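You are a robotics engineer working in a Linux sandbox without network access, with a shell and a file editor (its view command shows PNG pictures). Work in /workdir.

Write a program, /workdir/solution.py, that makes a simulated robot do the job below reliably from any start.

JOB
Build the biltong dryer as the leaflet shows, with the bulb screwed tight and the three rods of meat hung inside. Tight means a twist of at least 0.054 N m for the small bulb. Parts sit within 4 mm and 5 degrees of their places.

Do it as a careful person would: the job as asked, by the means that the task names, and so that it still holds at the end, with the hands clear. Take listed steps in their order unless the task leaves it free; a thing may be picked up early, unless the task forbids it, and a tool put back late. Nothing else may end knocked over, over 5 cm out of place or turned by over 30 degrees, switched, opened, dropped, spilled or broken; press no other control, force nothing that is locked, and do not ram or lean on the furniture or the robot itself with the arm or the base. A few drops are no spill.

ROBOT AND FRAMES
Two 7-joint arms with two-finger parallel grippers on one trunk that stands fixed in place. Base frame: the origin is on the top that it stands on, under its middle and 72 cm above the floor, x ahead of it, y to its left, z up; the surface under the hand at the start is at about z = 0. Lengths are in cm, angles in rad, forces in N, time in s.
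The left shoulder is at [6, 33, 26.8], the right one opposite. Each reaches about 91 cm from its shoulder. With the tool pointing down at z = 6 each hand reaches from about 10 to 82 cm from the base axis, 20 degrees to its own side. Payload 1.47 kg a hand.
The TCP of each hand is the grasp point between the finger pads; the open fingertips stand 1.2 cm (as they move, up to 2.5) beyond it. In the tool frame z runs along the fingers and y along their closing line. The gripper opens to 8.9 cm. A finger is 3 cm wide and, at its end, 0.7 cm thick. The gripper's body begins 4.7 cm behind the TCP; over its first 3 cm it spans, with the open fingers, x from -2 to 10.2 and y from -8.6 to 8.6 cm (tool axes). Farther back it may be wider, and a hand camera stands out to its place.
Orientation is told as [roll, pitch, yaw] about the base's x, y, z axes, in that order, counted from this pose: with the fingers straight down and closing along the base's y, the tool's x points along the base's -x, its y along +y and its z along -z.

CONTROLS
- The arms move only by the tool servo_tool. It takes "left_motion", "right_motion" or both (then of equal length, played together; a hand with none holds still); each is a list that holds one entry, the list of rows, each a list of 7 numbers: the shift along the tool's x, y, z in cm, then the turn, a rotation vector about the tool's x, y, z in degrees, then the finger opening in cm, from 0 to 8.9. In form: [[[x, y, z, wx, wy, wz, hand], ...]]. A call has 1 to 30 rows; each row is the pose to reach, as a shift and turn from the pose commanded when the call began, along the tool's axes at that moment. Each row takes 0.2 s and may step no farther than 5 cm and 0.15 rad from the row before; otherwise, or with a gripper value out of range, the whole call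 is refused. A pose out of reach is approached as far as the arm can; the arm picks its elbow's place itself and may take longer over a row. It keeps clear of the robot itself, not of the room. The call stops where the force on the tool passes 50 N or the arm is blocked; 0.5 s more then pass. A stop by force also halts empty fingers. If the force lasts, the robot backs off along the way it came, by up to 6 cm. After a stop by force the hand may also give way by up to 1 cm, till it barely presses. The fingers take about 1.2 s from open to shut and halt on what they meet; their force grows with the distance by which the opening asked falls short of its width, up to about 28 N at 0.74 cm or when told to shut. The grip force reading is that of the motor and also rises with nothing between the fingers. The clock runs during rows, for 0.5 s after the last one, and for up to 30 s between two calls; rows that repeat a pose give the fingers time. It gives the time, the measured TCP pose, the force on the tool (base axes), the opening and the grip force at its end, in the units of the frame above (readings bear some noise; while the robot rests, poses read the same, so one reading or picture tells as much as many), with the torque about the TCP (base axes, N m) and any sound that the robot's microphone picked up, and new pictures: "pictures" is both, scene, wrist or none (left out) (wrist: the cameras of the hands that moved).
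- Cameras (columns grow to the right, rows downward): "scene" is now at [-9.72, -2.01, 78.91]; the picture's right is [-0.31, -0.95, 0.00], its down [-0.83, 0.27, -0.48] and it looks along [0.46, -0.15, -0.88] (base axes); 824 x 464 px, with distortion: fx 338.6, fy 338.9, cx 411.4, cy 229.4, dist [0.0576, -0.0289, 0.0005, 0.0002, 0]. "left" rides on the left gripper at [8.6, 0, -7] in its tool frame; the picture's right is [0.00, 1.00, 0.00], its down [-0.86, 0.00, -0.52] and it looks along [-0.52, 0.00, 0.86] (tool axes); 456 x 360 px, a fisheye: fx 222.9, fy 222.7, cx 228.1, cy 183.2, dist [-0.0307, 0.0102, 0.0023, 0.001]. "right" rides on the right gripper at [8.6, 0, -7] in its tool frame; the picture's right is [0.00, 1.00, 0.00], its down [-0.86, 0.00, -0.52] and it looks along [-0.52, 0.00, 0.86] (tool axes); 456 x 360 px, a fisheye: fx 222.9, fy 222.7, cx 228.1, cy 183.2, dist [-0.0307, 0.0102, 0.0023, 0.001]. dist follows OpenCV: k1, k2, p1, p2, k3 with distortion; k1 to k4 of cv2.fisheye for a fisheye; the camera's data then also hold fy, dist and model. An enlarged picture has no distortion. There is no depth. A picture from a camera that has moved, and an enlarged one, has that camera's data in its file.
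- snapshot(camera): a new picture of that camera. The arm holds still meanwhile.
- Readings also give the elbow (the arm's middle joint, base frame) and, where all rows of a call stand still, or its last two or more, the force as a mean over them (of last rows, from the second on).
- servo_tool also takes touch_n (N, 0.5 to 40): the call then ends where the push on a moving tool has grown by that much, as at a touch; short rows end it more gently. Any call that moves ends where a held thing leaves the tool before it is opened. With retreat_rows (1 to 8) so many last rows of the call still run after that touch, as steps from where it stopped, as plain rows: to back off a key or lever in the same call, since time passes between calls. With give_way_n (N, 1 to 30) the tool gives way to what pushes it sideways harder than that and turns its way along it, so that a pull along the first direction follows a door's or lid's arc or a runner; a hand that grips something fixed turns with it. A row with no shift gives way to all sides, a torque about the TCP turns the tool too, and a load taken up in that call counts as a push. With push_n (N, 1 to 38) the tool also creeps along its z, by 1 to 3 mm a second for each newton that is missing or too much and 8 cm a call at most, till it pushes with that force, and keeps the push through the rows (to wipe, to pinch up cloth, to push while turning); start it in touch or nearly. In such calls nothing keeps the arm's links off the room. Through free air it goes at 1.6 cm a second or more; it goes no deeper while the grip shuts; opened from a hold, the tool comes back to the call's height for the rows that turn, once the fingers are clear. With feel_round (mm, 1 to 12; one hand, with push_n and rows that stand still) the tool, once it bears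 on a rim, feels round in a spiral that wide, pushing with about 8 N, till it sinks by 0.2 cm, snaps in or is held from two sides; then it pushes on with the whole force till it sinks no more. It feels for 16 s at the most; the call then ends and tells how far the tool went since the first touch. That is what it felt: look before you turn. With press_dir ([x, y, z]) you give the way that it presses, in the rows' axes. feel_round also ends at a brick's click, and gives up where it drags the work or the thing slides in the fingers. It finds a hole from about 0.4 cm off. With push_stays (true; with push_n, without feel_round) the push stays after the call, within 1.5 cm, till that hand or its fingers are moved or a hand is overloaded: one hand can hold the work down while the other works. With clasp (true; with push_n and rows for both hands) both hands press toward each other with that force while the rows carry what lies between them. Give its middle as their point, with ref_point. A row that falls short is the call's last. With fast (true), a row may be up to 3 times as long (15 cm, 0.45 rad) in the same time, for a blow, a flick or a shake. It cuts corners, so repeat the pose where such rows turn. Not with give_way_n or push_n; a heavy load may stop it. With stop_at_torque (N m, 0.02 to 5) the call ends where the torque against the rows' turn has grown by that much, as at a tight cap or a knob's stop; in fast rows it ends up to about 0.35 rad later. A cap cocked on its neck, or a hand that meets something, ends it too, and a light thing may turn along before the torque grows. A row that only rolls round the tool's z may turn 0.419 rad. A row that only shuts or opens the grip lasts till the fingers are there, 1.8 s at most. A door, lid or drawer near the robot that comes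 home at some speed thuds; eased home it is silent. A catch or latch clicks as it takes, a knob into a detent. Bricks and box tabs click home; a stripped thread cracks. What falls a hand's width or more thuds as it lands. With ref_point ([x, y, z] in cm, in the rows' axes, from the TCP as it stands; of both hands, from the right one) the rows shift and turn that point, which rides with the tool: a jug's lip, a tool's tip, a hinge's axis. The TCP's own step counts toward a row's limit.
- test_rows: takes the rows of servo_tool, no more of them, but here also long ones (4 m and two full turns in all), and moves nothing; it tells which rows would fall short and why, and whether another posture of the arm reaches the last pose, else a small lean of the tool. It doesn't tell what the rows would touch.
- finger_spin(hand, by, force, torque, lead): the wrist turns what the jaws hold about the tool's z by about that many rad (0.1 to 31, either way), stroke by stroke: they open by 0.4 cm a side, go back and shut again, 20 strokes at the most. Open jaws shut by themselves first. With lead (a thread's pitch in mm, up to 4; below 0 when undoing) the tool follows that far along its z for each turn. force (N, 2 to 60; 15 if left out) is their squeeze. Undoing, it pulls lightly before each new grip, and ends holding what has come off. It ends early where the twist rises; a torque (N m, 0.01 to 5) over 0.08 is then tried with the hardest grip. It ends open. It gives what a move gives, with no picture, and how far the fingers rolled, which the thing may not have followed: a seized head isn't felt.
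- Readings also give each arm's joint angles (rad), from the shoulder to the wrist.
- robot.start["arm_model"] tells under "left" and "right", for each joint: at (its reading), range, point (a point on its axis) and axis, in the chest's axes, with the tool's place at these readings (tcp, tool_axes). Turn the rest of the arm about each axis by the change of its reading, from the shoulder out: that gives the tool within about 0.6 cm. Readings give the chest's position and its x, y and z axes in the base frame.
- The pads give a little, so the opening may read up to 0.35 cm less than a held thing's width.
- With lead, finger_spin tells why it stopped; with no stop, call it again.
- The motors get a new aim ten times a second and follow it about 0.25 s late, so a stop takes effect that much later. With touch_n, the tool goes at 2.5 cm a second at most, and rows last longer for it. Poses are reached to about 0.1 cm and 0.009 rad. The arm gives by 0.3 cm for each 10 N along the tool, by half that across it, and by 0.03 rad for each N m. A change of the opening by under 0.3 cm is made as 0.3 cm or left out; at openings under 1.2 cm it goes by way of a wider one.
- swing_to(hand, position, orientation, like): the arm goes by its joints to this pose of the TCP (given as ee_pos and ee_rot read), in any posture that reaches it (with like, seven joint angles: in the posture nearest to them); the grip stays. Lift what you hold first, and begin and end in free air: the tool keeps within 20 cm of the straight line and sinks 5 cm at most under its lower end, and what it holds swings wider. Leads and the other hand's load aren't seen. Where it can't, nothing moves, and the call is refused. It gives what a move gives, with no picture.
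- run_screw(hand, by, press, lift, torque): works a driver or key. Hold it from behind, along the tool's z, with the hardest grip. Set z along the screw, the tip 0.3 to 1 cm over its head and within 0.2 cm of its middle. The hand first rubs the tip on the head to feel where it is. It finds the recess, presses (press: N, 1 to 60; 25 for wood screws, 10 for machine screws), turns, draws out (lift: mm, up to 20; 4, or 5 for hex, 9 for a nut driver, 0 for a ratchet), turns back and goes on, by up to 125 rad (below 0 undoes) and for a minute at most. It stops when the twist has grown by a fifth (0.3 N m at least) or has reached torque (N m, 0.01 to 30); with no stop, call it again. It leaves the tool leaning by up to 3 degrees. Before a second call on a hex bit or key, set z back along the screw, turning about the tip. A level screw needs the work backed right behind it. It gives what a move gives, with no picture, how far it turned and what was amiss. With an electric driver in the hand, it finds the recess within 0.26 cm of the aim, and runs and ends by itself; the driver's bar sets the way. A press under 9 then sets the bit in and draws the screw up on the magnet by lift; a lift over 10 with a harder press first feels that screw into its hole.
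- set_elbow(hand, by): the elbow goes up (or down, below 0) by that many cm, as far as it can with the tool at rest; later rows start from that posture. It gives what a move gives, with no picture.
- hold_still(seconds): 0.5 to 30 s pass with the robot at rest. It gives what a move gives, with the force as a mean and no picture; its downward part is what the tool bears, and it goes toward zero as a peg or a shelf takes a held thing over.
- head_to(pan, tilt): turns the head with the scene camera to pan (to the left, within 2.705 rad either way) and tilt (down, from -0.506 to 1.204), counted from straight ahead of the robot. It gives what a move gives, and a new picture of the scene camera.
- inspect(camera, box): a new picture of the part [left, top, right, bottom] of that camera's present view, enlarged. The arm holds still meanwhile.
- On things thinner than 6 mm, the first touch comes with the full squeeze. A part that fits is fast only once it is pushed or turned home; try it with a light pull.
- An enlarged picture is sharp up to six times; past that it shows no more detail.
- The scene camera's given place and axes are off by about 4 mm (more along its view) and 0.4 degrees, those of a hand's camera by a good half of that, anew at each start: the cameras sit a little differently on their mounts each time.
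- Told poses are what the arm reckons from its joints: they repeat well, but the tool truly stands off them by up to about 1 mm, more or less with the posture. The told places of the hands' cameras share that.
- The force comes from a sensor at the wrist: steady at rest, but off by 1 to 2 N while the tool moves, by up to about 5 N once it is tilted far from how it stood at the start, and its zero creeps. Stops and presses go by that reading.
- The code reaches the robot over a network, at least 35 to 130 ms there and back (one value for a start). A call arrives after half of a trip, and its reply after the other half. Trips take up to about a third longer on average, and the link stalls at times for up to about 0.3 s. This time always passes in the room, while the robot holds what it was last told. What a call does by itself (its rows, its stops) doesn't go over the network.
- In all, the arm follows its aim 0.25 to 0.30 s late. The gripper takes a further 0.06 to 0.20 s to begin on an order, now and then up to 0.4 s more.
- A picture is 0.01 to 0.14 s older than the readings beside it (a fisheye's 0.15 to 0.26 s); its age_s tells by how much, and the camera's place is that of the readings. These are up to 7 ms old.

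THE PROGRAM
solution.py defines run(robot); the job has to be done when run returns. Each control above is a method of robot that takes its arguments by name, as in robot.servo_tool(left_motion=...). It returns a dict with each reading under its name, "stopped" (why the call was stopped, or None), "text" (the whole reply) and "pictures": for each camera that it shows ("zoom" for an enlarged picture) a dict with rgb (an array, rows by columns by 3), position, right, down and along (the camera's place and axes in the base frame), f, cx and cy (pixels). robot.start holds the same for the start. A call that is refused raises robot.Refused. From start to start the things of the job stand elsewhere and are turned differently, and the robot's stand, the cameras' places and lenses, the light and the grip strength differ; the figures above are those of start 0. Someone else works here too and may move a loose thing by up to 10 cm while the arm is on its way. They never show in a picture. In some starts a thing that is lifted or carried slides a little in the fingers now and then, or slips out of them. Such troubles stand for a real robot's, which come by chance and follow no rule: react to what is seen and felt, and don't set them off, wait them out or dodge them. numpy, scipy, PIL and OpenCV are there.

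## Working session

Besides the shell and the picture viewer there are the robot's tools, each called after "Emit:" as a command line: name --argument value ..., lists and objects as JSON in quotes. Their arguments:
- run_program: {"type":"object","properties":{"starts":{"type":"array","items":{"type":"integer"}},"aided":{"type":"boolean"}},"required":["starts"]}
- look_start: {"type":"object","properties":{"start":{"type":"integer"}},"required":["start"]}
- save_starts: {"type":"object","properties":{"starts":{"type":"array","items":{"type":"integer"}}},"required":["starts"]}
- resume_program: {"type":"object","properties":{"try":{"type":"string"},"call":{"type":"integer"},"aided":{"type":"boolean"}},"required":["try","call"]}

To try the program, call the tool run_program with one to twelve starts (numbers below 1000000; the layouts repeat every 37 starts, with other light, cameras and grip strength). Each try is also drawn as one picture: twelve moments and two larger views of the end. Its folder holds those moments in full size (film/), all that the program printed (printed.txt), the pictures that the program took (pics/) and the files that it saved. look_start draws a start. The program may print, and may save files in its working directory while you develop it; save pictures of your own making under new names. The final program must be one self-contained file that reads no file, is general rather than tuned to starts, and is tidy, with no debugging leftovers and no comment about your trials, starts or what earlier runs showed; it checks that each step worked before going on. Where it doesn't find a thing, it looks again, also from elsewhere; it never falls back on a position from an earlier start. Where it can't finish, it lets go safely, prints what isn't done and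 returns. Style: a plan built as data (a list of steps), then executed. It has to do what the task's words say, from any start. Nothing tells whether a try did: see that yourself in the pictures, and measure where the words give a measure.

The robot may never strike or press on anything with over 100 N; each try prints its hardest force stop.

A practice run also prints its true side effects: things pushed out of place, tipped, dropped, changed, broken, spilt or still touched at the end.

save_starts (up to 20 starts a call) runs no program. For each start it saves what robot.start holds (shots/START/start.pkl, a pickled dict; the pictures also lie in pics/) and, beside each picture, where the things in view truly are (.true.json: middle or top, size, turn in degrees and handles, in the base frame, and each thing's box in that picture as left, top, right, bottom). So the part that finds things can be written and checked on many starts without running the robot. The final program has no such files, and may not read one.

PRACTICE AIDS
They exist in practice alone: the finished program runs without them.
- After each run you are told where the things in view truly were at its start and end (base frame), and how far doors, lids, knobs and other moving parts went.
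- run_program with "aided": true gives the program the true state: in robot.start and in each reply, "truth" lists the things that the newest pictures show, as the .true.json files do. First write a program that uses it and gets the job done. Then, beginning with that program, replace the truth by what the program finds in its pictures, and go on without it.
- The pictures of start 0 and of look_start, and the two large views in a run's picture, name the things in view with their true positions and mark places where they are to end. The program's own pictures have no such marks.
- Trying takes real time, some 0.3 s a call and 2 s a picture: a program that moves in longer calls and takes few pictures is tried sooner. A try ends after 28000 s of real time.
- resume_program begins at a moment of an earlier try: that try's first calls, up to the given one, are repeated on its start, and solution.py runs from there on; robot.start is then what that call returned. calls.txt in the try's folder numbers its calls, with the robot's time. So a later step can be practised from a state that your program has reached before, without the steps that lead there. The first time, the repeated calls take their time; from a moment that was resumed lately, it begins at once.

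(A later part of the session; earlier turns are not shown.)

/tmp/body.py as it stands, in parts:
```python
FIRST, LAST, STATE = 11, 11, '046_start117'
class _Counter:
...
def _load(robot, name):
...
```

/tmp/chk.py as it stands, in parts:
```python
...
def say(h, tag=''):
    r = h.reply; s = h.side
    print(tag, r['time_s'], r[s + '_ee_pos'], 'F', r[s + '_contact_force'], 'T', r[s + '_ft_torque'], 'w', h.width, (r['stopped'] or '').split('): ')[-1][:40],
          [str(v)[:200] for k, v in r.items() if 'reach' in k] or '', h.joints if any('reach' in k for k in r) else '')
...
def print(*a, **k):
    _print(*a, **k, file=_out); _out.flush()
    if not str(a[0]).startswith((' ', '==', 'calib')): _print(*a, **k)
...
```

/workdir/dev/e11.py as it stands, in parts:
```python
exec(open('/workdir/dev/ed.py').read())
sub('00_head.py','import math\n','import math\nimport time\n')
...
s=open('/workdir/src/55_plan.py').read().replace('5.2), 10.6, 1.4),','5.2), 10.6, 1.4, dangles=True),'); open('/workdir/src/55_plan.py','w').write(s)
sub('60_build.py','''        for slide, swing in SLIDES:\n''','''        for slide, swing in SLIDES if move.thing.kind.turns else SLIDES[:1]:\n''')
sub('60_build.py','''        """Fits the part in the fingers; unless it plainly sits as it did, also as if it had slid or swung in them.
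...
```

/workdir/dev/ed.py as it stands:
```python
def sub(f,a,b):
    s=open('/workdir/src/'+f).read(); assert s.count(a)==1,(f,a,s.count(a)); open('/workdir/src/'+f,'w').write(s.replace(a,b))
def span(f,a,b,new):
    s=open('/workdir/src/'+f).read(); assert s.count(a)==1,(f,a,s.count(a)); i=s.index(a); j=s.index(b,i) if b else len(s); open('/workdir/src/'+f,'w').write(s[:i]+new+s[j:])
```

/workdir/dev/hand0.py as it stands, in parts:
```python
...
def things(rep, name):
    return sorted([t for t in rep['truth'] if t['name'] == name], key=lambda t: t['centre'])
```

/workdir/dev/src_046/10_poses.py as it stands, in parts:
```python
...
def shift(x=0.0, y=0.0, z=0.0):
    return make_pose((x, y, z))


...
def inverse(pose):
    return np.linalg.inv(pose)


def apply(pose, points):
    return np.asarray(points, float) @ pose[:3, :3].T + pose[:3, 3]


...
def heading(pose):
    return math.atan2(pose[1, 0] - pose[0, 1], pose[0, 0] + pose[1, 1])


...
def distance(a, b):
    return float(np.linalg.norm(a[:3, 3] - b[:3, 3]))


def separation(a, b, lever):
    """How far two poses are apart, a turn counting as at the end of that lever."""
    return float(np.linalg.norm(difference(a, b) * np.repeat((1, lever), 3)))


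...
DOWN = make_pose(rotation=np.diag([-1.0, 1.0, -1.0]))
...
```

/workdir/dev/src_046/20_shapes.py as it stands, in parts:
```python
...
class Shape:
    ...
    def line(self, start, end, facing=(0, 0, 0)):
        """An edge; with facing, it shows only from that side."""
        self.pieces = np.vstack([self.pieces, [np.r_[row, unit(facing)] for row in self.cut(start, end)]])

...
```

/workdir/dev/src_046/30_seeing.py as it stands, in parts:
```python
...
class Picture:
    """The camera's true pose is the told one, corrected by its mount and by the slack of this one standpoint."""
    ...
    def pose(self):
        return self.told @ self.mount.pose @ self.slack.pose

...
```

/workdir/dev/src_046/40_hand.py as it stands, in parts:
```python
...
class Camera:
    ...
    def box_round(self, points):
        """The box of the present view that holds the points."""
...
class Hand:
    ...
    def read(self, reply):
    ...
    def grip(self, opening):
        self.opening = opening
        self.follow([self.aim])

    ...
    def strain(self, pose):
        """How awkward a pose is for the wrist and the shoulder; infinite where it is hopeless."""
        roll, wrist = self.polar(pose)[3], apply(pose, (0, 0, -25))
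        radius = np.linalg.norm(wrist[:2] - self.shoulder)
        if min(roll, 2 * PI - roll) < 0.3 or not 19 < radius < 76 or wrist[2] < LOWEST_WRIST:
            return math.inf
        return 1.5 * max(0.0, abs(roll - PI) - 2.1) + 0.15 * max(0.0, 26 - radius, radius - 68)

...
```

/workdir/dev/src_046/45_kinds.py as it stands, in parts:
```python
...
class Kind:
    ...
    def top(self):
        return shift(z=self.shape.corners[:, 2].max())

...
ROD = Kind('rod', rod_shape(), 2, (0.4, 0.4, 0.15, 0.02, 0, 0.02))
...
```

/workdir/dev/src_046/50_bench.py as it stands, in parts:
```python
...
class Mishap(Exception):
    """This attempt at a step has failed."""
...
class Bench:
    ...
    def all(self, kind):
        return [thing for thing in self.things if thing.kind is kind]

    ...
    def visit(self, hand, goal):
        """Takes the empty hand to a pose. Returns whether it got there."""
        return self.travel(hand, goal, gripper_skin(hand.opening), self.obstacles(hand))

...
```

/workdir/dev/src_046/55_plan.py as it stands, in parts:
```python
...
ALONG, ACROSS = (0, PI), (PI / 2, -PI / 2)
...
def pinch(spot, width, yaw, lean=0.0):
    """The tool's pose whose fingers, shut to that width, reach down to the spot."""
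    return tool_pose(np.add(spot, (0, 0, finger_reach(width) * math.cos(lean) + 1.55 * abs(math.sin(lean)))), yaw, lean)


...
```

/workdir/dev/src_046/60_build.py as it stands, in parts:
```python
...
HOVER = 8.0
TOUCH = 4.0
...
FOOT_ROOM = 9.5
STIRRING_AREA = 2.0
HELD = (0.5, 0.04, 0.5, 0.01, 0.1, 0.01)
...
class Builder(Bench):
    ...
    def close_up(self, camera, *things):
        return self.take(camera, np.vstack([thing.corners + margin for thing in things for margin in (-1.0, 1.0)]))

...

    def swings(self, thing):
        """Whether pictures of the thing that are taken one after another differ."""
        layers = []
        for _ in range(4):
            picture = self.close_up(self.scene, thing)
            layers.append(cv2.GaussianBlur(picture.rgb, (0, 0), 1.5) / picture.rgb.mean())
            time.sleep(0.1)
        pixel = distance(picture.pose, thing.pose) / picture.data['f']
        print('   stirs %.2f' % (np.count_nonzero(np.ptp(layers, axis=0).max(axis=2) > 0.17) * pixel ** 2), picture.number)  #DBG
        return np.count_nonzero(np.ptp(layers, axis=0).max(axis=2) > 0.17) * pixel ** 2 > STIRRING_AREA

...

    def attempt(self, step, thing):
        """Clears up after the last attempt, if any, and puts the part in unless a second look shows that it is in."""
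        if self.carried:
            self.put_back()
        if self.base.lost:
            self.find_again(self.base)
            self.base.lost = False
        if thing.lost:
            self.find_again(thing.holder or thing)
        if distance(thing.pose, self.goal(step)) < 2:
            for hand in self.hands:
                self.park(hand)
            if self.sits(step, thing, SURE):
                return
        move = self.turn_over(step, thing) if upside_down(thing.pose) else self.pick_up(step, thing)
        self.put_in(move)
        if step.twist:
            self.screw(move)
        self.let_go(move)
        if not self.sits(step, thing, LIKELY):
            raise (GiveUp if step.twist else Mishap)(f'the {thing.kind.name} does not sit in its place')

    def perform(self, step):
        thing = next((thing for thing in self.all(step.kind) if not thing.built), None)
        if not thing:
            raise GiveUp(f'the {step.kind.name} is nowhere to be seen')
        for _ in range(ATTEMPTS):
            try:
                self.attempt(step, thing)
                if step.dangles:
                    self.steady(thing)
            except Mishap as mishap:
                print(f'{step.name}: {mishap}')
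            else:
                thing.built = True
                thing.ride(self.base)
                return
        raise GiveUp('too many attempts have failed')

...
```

```bash
cd /workdir && cat > dev/body_damp4.py <<'E'
def swing(b, robot, rod, tag):
    rows, layers = [], []
    box = b.scene.box_round(np.vstack([rod.corners + m for m in (-1.0, 1.0)]))
    robot.hold_still(seconds=2)
    for k in range(5):
        r = robot.inspect(camera='scene', box=box)
        T = r['truth']['things'] if isinstance(r['truth'], dict) else r['truth']
        rows.append([t['tilt'] for t in sorted((t for t in T if 'rod of' in t['name']), key=lambda t: t['centre'][0]) if abs(t['centre'][1] - rod.pose[1, 3]) < 3]); p = Picture(r['pictures']['zoom'], b.scene.mount)
        layers.append(cv2.GaussianBlur(p.rgb, (0, 0), 1.5) / p.rgb.mean()); time.sleep(0.1)
    pixel = distance(p.pose, rod.pose) / p.data['f']
    D = np.ptp(layers, axis=0).max(axis=2)
    print('  swing', np.max(rows, axis=0), np.mean(rows, axis=0).round(1), 'area', ['%.2f' % (np.count_nonzero(D > t) * pixel ** 2) for t in (0.17, 0.3)],
          'thick', ['%.2f' % (2 * pixel * ndimage.distance_transform_edt(D > t).max()) for t in (0.12, 0.17, 0.3)], tag, r['time_s'])
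def run(robot):
    robot = _Counter(robot)
    b = _load(robot, '/workdir/runs/' + STATE + '/state_11.pkl')
    hand = min(b.hands, key=lambda h: distance(h.pose, b.base.pose))
    rod = sorted(b.all(ROD), key=lambda t: t.pose[0, 3])[1]
    rest = pinch(apply(rod.pose, rod.kind.top[:3, 3]), 0.0, heading(hand.aim @ inverse(DOWN)))
    swing(b, robot, rod, 'start')
    hand.grip(0.0)
    for trial, variant in enumerate('ACAD' * 4):
        hand.line(shift(z=0.5) @ rest, 3.0)
        hand.line(shift(z=-0.5) @ rest, 0.25, touch_n=4.0 if variant != 'D' else 8.0)
        if variant == 'C': hand.line(shift(z=-0.15) @ hand.aim)
        if variant != 'A': hand.read(robot.hold_still(seconds=2))
        if variant == 'A': hand.line(shift(z=0.4) @ hand.aim, 0.1)
        hand.line(shift(z=HOVER) @ hand.aim, 4.0)
        swing(b, robot, rod, variant)
E
mk(){ (python3 -c "s=open('dev/body.py').read()%(11,11,'$1');print(s[:s.index('def run(robot)')])"; cat dev/body_damp4.py) | dev/y.sh; }; declare -f mk > dev/mk.sh; mk 046_start117; head -22 src/00_head.py
```

```text
"""Builds the biltong dryer. Lengths are in cm, angles in rad, forces in N."""
import copy
import functools
import itertools
import math
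import time
from dataclasses import dataclass

import cv2
import numpy as np
from scipy import ndimage
from scipy.spatial import ConvexHull
from scipy.spatial.transform import Rotation

PI = math.pi
ROW_TURN = 0.14
OPEN = 8.9
PIXEL_ORIGIN = 0.25
FAINT_EDGE = 3.0
CLEAR_EDGE = 14.0
```

Emit:
resume_program --try "046_start117" --call 464 --aided true

```text
start 117: the program crashed; ended at 785 s after 6 calls; force stops 0; side effects: none; picture: runs/048_start117/film.png
truly, at the start (base frame, cm): dryer base middle [26.0, -18.5, 2.2], turned -90.0 degrees; bulb guard middle [28.3, 7.0, 4.0], turned -90.0 degrees; drip dish middle [24.4, 26.8, 2.0], turned 89.0 degrees; end board middle [43.1, 18.0, 8.1], turned 180.0 degrees; window pane middle [34.5, 18.0, 7.4], turned -90.0 degrees; drip dish middle [5.2, 18.5, 1.3], turned 161.0 degrees; end board middle [47.7, 18.0, 8.1], turned 180.0 degrees; window pane middle [38.7, 18.0, 7.4], turned -90.0 degrees; rod of biltong middle [38.5, -56.5, 8.6], turned -94.0 degrees; rod of biltong middle [42.7, -56.8, 8.6], turned -94.0 degrees; rod of biltong middle [46.9, -57.0, 8.6], turned -94.0 degrees; dryer lid middle [21.7, -61.4, 2.3], turned 58.0 degrees; round fan middle [26.4, 36.1, 1.5], turned 124.0 degrees; small bulb middle [29.1, 14.0, 3.3], turned -90.0 degrees; panel rack middle [33.5, 18.0, 1.6], turned -90.0 degrees; biltong dryer leaflet middle [47.6, -18.5, 13.3], turned -90.0 degrees
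truly, at the end (base frame, cm): dryer base middle [25.9, -18.4, 2.2], turned -91.0 degrees; bulb guard middle [26.1, -18.3, 5.7], turned -105.0 degrees; drip dish middle [26.2, -11.5, 2.3], turned -91.0 degrees; end board middle [25.9, -29.8, 8.4], turned 89.0 degrees; window pane middle [31.6, -18.4, 9.1], turned -91.0 degrees; drip dish middle [25.9, -25.2, 2.3], turned 89.0 degrees; end board middle [26.3, -6.9, 8.4], turned -91.0 degrees; window pane middle [20.6, -18.2, 9.1], turned -91.0 degrees; rod of biltong middle [29.3, -18.4, 10.2], turned -91.0 degrees; rod of biltong middle [23.0, -18.3, 10.2], turned 89.0 degrees; rod of biltong middle [26.2, -18.4, 10.2], turned -91.0 degrees; dryer lid middle [21.7, -61.4, 2.3], turned 58.0 degrees; round fan middle [26.4, 36.1, 1.5], turned 124.0 degrees; biltong dryer leaflet middle [47.6, -18.5, 13.3], turned -90.0 degrees; panel rack middle [33.5, 18.0, 1.6], turned -90.0 degrees
Traceback (most recent call last):
  File "solution.py", line 1954, in run
    swing(b, robot, rod, 'start')
    ~~~~~^^^^^^^^^^^^^^^^^^^^^^^^
  File "solution.py", line 1947, in swing
    'thick', ['%.2f' % (2 * pixel * ndimage.distance_transform_edt(D > t).max()) for t in (0.12, 0.17, 0.3)], tag, r['time_s'])
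                                                                                                                   ~^^^^^^^^^^
KeyError: 'time_s'
```

```bash
cd /workdir && sed -i "s/, tag, r\['time_s'\])/, tag)/" dev/body_damp4.py && source dev/mk.sh && mk 046_start117
```

```text
(no output)
```

Emit:
resume_program --try "046_start117" --call 464 --aided true

```text
start 117: the program ran to its end; ended at 935 s after 171 calls; force stops 0; side effects: none; picture: runs/049_start117/film.png
truly, at the start (base frame, cm): dryer base middle [26.0, -18.5, 2.2], turned -90.0 degrees; bulb guard middle [28.3, 7.0, 4.0], turned -90.0 degrees; drip dish middle [24.4, 26.8, 2.0], turned 89.0 degrees; end board middle [43.1, 18.0, 8.1], turned 180.0 degrees; window pane middle [34.5, 18.0, 7.4], turned -90.0 degrees; drip dish middle [5.2, 18.5, 1.3], turned 161.0 degrees; end board middle [47.7, 18.0, 8.1], turned 180.0 degrees; window pane middle [38.7, 18.0, 7.4], turned -90.0 degrees; rod of biltong middle [38.5, -56.5, 8.6], turned -94.0 degrees; rod of biltong middle [42.7, -56.8, 8.6], turned -94.0 degrees; rod of biltong middle [46.9, -57.0, 8.6], turned -94.0 degrees; dryer lid middle [21.7, -61.4, 2.3], turned 58.0 degrees; round fan middle [26.4, 36.1, 1.5], turned 124.0 degrees; small bulb middle [29.1, 14.0, 3.3], turned -90.0 degrees; panel rack middle [33.5, 18.0, 1.6], turned -90.0 degrees; biltong dryer leaflet middle [47.6, -18.5, 13.3], turned -90.0 degrees
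truly, at the end (base frame, cm): dryer base middle [25.9, -18.4, 2.2], turned -91.0 degrees; bulb guard middle [26.1, -18.3, 5.7], turned -105.0 degrees; drip dish middle [26.2, -11.5, 2.3], turned -91.0 degrees; end board middle [25.9, -29.8, 8.4], turned 89.0 degrees; window pane middle [31.6, -18.4, 9.1], turned -91.0 degrees; drip dish middle [25.9, -25.2, 2.3], turned 89.0 degrees; end board middle [26.3, -6.9, 8.4], turned -91.0 degrees; window pane middle [20.6, -18.2, 9.1], turned -91.0 degrees; rod of biltong middle [29.3, -18.3, 10.2], turned -91.0 degrees; rod of biltong middle [22.9, -18.3, 10.2], turned 89.0 degrees; rod of biltong middle [26.0, -18.3, 10.2], turned -91.0 degrees; dryer lid middle [21.7, -61.4, 2.3], turned 58.0 degrees; round fan middle [26.4, 36.1, 1.5], turned 124.0 degrees; biltong dryer leaflet middle [47.6, -18.5, 13.3], turned -90.0 degrees; panel rack middle [33.5, 18.0, 1.6], turned -90.0 degrees
```

```bash
cd /workdir && grep swing runs/049_start117/log.txt; source dev/mk.sh && mk 040_start93
```

```text
  swing [1 3 0] [0.6 1.8 0. ] area ['7.05', '1.80'] thick ['0.55', '0.47', '0.41'] start
  swing [1 0 0] [0.8 0.  0. ] area ['1.18', '0.33'] thick ['0.41', '0.38', '0.26'] A
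  swing [1 3 0] [0.8 2.  0. ] area ['9.49', '2.63'] thick ['0.59', '0.56', '0.50'] C
  swing [1 3 0] [0.6 1.8 0. ] area ['10.43', '2.83'] thick ['0.58', '0.55', '0.50'] A
  swing [1 0 0] [0.8 0.  0. ] area ['0.73', '0.18'] thick ['0.37', '0.29', '0.18'] D
  swing [1 0 0] [0.8 0.  0. ] area ['0.98', '0.27'] thick ['0.38', '0.37', '0.21'] A
  swing [1 3 0] [0.6 1.8 0. ] area ['6.27', '1.48'] thick ['0.55', '0.41', '0.37'] C
  swing [1 1 0] [0.6 0.8 0. ] area ['2.94', '0.97'] thick ['0.39', '0.37', '0.29'] A
  swing [1 1 0] [0.6 0.8 0. ] area ['3.11', '0.93'] thick ['0.46', '0.41', '0.37'] D
  swing [0 1 0] [0.  0.6 0. ] area ['2.31', '0.88'] thick ['0.46', '0.41', '0.37'] A
  swing [0 3 0] [0. 2. 0.] area ['7.05', '1.79'] thick ['0.54', '0.50', '0.46'] C
  swing [0 2 0] [0.  1.6 0. ] area ['4.77', '1.63'] thick ['0.54', '0.50', '0.46'] A
  swing [0 0 0] [0. 0. 0.] area ['0.00', '0.00'] thick ['0.00', '0.00', '0.00'] D
  swing [0 1 0] [0.  0.8 0. ] area ['2.08', '0.73'] thick ['0.38', '0.37', '0.29'] A
  swing [0 3 0] [0. 2. 0.] area ['7.17', '2.15'] thick ['0.58', '0.56', '0.50'] C
  swing [0 2 0] [0. 1. 0.] area ['2.31', '0.88'] thick ['0.46', '0.38', '0.37'] A
  swing [0 0 0] [0. 0. 0.] area ['0.00', '0.00'] thick ['0.00', '0.00', '0.00'] D
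```

Emit:
resume_program --try "040_start93" --call 406 --aided true

```text
start 93: the program ran to its end; ended at 936 s after 171 calls; force stops 0; side effects: none; picture: runs/050_start93/film.png
truly, at the start (base frame, cm): dryer base middle [31.0, -13.5, 2.2], turned -90.0 degrees; bulb guard middle [33.3, 13.1, 4.0], turned -91.0 degrees; drip dish middle [30.3, 39.8, 1.8], turned -134.0 degrees; end board middle [48.3, 23.9, 8.1], turned 179.0 degrees; window pane middle [39.7, 24.0, 7.4], turned -91.0 degrees; drip dish middle [10.6, 20.2, 1.3], turned 8.0 degrees; end board middle [52.9, 23.8, 8.1], turned 179.0 degrees; window pane middle [43.9, 24.0, 7.4], turned -91.0 degrees; rod of biltong middle [43.5, -50.0, 8.6], turned -90.0 degrees; rod of biltong middle [47.7, -50.0, 8.6], turned -90.0 degrees; rod of biltong middle [51.9, -50.0, 8.6], turned -90.0 degrees; dryer lid middle [28.3, -57.3, 2.3], turned -112.0 degrees; round fan middle [6.7, 10.5, 1.5], turned -169.0 degrees; small bulb middle [34.3, 20.1, 3.3], turned -91.0 degrees; panel rack middle [38.7, 24.0, 1.6], turned -91.0 degrees; biltong dryer leaflet middle [54.1, -13.3, 13.3], turned -91.0 degrees
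truly, at the end (base frame, cm): dryer base middle [31.0, -13.4, 2.2], turned -90.0 degrees; bulb guard middle [31.1, -13.4, 5.7], turned -121.0 degrees; drip dish middle [31.2, -6.7, 2.3], turned -90.0 degrees; end board middle [31.2, -24.9, 8.4], turned 90.0 degrees; window pane middle [36.7, -13.5, 9.1], turned -90.0 degrees; drip dish middle [31.1, -20.3, 2.3], turned 90.0 degrees; end board middle [31.2, -2.0, 8.4], turned -90.0 degrees; window pane middle [25.7, -13.4, 9.1], turned -90.0 degrees; rod of biltong middle [34.4, -13.4, 10.2], turned -90.0 degrees; rod of biltong middle [27.9, -13.4, 10.2], turned 90.0 degrees; rod of biltong middle [31.7, -13.3, 10.2], turned -90.0 degrees; dryer lid middle [28.2, -57.3, 2.3], turned -112.0 degrees; round fan middle [6.7, 10.5, 1.5], turned -169.0 degrees; biltong dryer leaflet middle [54.1, -13.3, 13.3], turned -91.0 degrees; panel rack middle [38.5, 24.1, 1.6], turned -91.0 degrees; rod stand middle [38.4, -50.0, 7.1], turned -90.0 degrees
```

```bash
cd /workdir && grep swing runs/050_start93/log.txt
```

```text
  swing [5 0 0] [3. 0. 0.] area ['22.42', '7.58'] thick ['1.91', '1.85', '1.78'] start
  swing [5 0 0] [3. 0. 0.] area ['21.85', '7.21'] thick ['1.87', '1.84', '1.76'] A
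  swing [5 2 0] [3.2 1.4 0. ] area ['21.41', '6.38'] thick ['1.90', '1.83', '1.76'] C
  swing [5 0 0] [3.6 0.  0. ] area ['21.23', '6.96'] thick ['1.90', '1.90', '1.77'] A
  swing [5 6 0] [3.  3.8 0. ] area ['40.26', '13.43'] thick ['1.90', '1.84', '1.76'] D
  swing [5 0 0] [2.6 0.  0. ] area ['19.18', '5.74'] thick ['1.76', '1.70', '1.56'] A
  swing [4 2 0] [3.4 1.4 0. ] area ['22.16', '6.53'] thick ['1.79', '1.74', '1.67'] C
  swing [5 0 0] [3.2 0.  0. ] area ['17.79', '5.27'] thick ['1.90', '1.83', '1.76'] A
  swing [4 7 0] [2.6 3.8 0. ] area ['39.86', '13.65'] thick ['1.69', '1.64', '1.51'] D
  swing [4 1 0] [3.  0.8 0. ] area ['18.18', '5.18'] thick ['1.70', '1.65', '1.47'] A
  swing [4 4 0] [2.6 2.4 0. ] area ['25.85', '7.86'] thick ['1.76', '1.69', '1.55'] C
  swing [4 0 0] [2.8 0.  0. ] area ['16.55', '4.79'] thick ['1.70', '1.64', '1.51'] A
  swing [4 8 0] [2.2 5.2 0. ] area ['42.83', '18.29'] thick ['1.64', '1.55', '1.44'] D
  swing [4 3 0] [2.6 1.8 0. ] area ['19.84', '5.33'] thick ['1.46', '1.37', '1.21'] A
  swing [4 4 0] [2.2 2.6 0. ] area ['27.04', '8.09'] thick ['1.61', '1.54', '1.37'] C
  swing [4 2 0] [2.4 0.8 0. ] area ['17.40', '4.40'] thick ['1.61', '1.55', '1.41'] A
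  swing [3 7 0] [2.2 5.  0. ] area ['38.73', '15.81'] thick ['1.55', '1.48', '1.34'] D
```

```bash
cd /workdir && cat > dev/e12.py <<'E'
exec(open('/workdir/dev/ed.py').read())
span('60_build.py', "    def swings(self, thing):", "    def attempt(self", '''    def swings(self, things):
        """Whether pictures of the things that are taken one after another differ."""
        layers = []
        for pause in (2.0, 0.1, 0.2, 0.1, 0.15):
            time.sleep(pause)
            picture = self.close_up(self.scene, *things)
            layers.append(cv2.GaussianBlur(picture.rgb, (0, 0), 1.5) / picture.rgb.mean())
        pixel = distance(picture.pose, things[0].pose) / picture.data['f']
        print('   stirs %.2f' % (np.count_nonzero(np.ptp(layers, axis=0).max(axis=2) > 0.17) * pixel ** 2), picture.number)  #DBG
        return np.count_nonzero(np.ptp(layers, axis=0).max(axis=2) > 0.17) * pixel ** 2 > STIRRING_AREA

    def steady(self, thing):
        """Stops a hanging thing's swing by resting the fingertips on its top."""
        hand = min(self.hands, key=lambda hand: distance(hand.pose, thing.pose))
        rest = min((pinch(apply(thing.pose, thing.kind.top[:3, 3]), 0.0, heading(thing.pose) + yaw) for yaw in ACROSS),
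                   key=lambda pose: hand.strain(pose) + separation(hand.aim, pose, 1))
        hand.opening = 0.0
        if not self.visit(hand, shift(z=4) @ rest):
            raise Mishap('the hand was stopped on its way')
        hand.line(shift(z=0.5) @ rest, 0.5, touch_n=TOUCH)
        hand.line(shift(z=-0.5) @ rest, 0.25, touch_n=TOUCH)
        say(hand, '   steadied %.2f' % (hand.pose[2, 3] - rest[2, 3]))  #DBG
        hand.line(shift(z=0.4) @ hand.aim, 0.1)
        hand.line(shift(z=HOVER) @ rest)

    def calm(self, latest):
        """Steadies the thing and those that hang beside it in turn, for as long as any is seen to swing."""
        hung = [latest] + [thing for thing in self.all(latest.kind) if thing.built][::-1]
        for thing in 4 * hung:
            if not self.swings(hung):
                return
            self.steady(thing)
        print(f'A {latest.kind.name} may still swing.')

''')
sub('60_build.py', "                    self.steady(thing)\n            except", "                    self.calm(thing)\n            except")
sub('60_build.py', "STIRRING_AREA = 2.0", "STIRRING_AREA = 6.0")
E
python3 dev/e12.py; grep -n "step 4" -A75 runs/046_start115/log.txt | cut -c1-190
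```

```text
126:== step 4 stand the right board in its slot calls 172 cpu 84 [0.209, -0.408]
127-  take left (48.04 22.91 15.10 y89.9 t0.0) put (31.15 -24.88 15.56 y-0.0 t0.2)
128-   examine rack 0.78 (38.44 22.93 0.00 y-0.1 t0.0) -> (38.47 22.99 0.04 y-0.2 t0.0) 61
129-   examine end board 0.86 (48.07 22.96 0.73 y-0.2 t0.0) -> (48.05 22.96 0.80 y-0.1 t0.1) 60
130-   examine end board 0.92 (48.05 22.96 0.80 y-0.1 t0.1) -> (48.05 22.95 0.80 y-0.1 t0.1) 63
131-   near 1.00
132-   gripped 385.9 [48.04, 22.96, 15.16] F [-0.3, -0.2, 0.3] T [0.01, -0.07, 0.01] w 1.2   
133-   examine end board 0.84 (48.05 22.95 0.80 y-0.1 t0.1) -> (48.06 23.01 0.79 y-0.3 t0.2) 64
134-   travel stop 388.7 [48.08, 23.01, 28.12] F [-0.5, -0.2, 0.2] T [0.03, -0.07, -0.01] w 0.0 the held thing left the tool; the comman  
135-   travel not possible left (31.15 -24.88 19.76 y-0.0 t0.2)
136-SLIP end board (48.05 23.01 13.73 y-0.3 t0.1) 388.7
137-stand the right board in its slot: the end board slipped from the fingers
138-  take left (48.04 22.97 15.19 y-90.1 t0.1) put (31.15 -24.88 15.56 y180.0 t0.2)
139-   examine end board 0.90 0.90 0.90 (48.05 22.95 0.80 y-0.1 t0.1) -> (48.02 22.97 0.71 y-0.1 t0.1) 65
140-   examine end board 0.92 (48.02 22.97 0.71 y-0.1 t0.1) -> (48.03 23.00 0.79 y-0.0 t0.1) 67
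141-   near 1.00
142-   gripped 404.6 [48.01, 22.98, 15.16] F [-0.6, -0.1, 0.2] T [0.02, -0.08, 0.01] w 1.2   
143-   examine end board 0.84 (48.03 23.00 0.79 y-0.0 t0.1) -> (48.04 22.99 0.77 y0.0 t0.1) 68
144-   travel stop 412.1 [31.3, -24.9, 20.06] F [-0.3, 0.1, 0.7] T [0.01, -0.03, -0.01] w 0.0 the held thing left the tool; the comman  
145-   travel not possible left (31.15 -24.88 19.76 y180.0 t0.2)
146-SLIP end board (31.37 -24.94 5.67 y-90.0 t0.3) 412.1
147-stand the right board in its slot: the end board slipped from the fingers
148-   cand end board 0.13 0.49 (30.83 -24.26 1.85 y88.3 t3.6)
149-   cand end board 0.12 0.35 (34.14 -25.11 1.90 y86.3 t0.5)
150-   cand end board 0.11 0.21 (17.17 -7.74 4.02 y180.0 t0.2)
151-   cand end board 0.24 0.20 (23.48 -15.27 0.19 y175.9 t12.1)
152-   cand end board 0.24 0.21 (22.86 -7.87 1.94 y-180.0 t17.5)
153-   cand end board 0.24 0.21 (23.03 -13.65 0.62 y3.6 t19.7)
154-   cand end board 0.23 0.21 (22.50 -14.95 0.28 y-179.8 t18.5)
155-   cand end board 0.22 0.27 (22.76 -15.15 0.04 y-5.6 t8.9)
156-   cand end board 0.22 0.25 (21.76 -8.81 0.34 y1.0 t8.5)
157-   cand end board 0.22 0.24 (38.42 -42.81 -0.39 y176.8 t58.4)
158-   cand end board 0.22 0.26 (22.93 -12.12 2.06 y-3.7 t17.1)
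159-   cand end board 0.22 0.23 (23.02 -9.64 1.94 y-2.5 t17.1)
160-   cand end board 0.22 0.24 (22.49 -11.60 0.27 y-0.1 t18.5)
161-   cand end board 0.22 0.22 (37.98 -42.30 0.90 y174.0 t59.8)
162-   cand end board 0.21 0.21 (23.04 -18.64 0.39 y-178.2 t10.0)
163-   cand end board 0.21 0.26 (23.18 -9.24 2.33 y-0.3 t26.1)
164-   cand end board 0.21 0.28 (27.54 -49.81 2.41 y-79.0 t34.7)
165-   cand end board 0.21 0.24 (22.70 -10.19 1.20 y-2.8 t20.4)
166-   cand end board 0.21 0.18 (22.24 -10.25 1.15 y-178.4 t20.9)
167-   cand end board 0.21 0.39 (31.92 -26.07 1.11 y-88.3 t10.6)
168-   cand end board 0.21 0.19 (23.17 -9.16 2.32 y179.6 t26.0)
169-   cand end board 0.21 0.19 (23.17 -12.77 2.37 y179.7 t26.1)
170-   cand end board 0.21 0.28 (29.93 -49.31 2.52 y-79.3 t34.9)
171-   cand end board 0.21 0.19 (23.08 -12.82 1.27 y-178.8 t20.5)
172-   cand end board 0.21 0.24 (23.15 -12.02 2.29 y-0.3 t25.9)
173-   cand end board 0.21 0.24 (38.17 -30.29 1.01 y-176.1 t60.4)
174-   cand end board 0.21 0.19 (22.84 -15.36 1.97 y177.8 t16.7)
175-   elbow left [17.11 17.63 49.69] 0.365 None
176-   elbow left [ 6.71 29.89 56.41] 0.534 None
177-   elbow left [ 3.11 30.11 56.3 ] 0.529 None
178-   elbow right [ 18.5 -34.4  53.8] -0.456 None
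179-   elbow right [ 22.49 -34.91  51.5 ] -0.525 None
180-   travel not possible right (40.31 -64.16 31.75 y-134.2 t2.9)
181-   travel not possible right (30.76 -68.41 32.24 y180.0 t11.5)
182-   elbow right [ -1.7  -28.2   55.11] -0.131 None
183-   cand end board 0.12 0.24 (6.49 -58.43 -0.15 y-0.7 t0.8)
184-   cand end board 0.12 0.21 (6.55 -55.67 -0.09 y0.2 t0.4)
185-   cand end board 0.11 0.24 (-0.13 -20.19 0.12 y155.1 t0.7)
186-GIVE UP 4 the end board is nowhere to be seen
```

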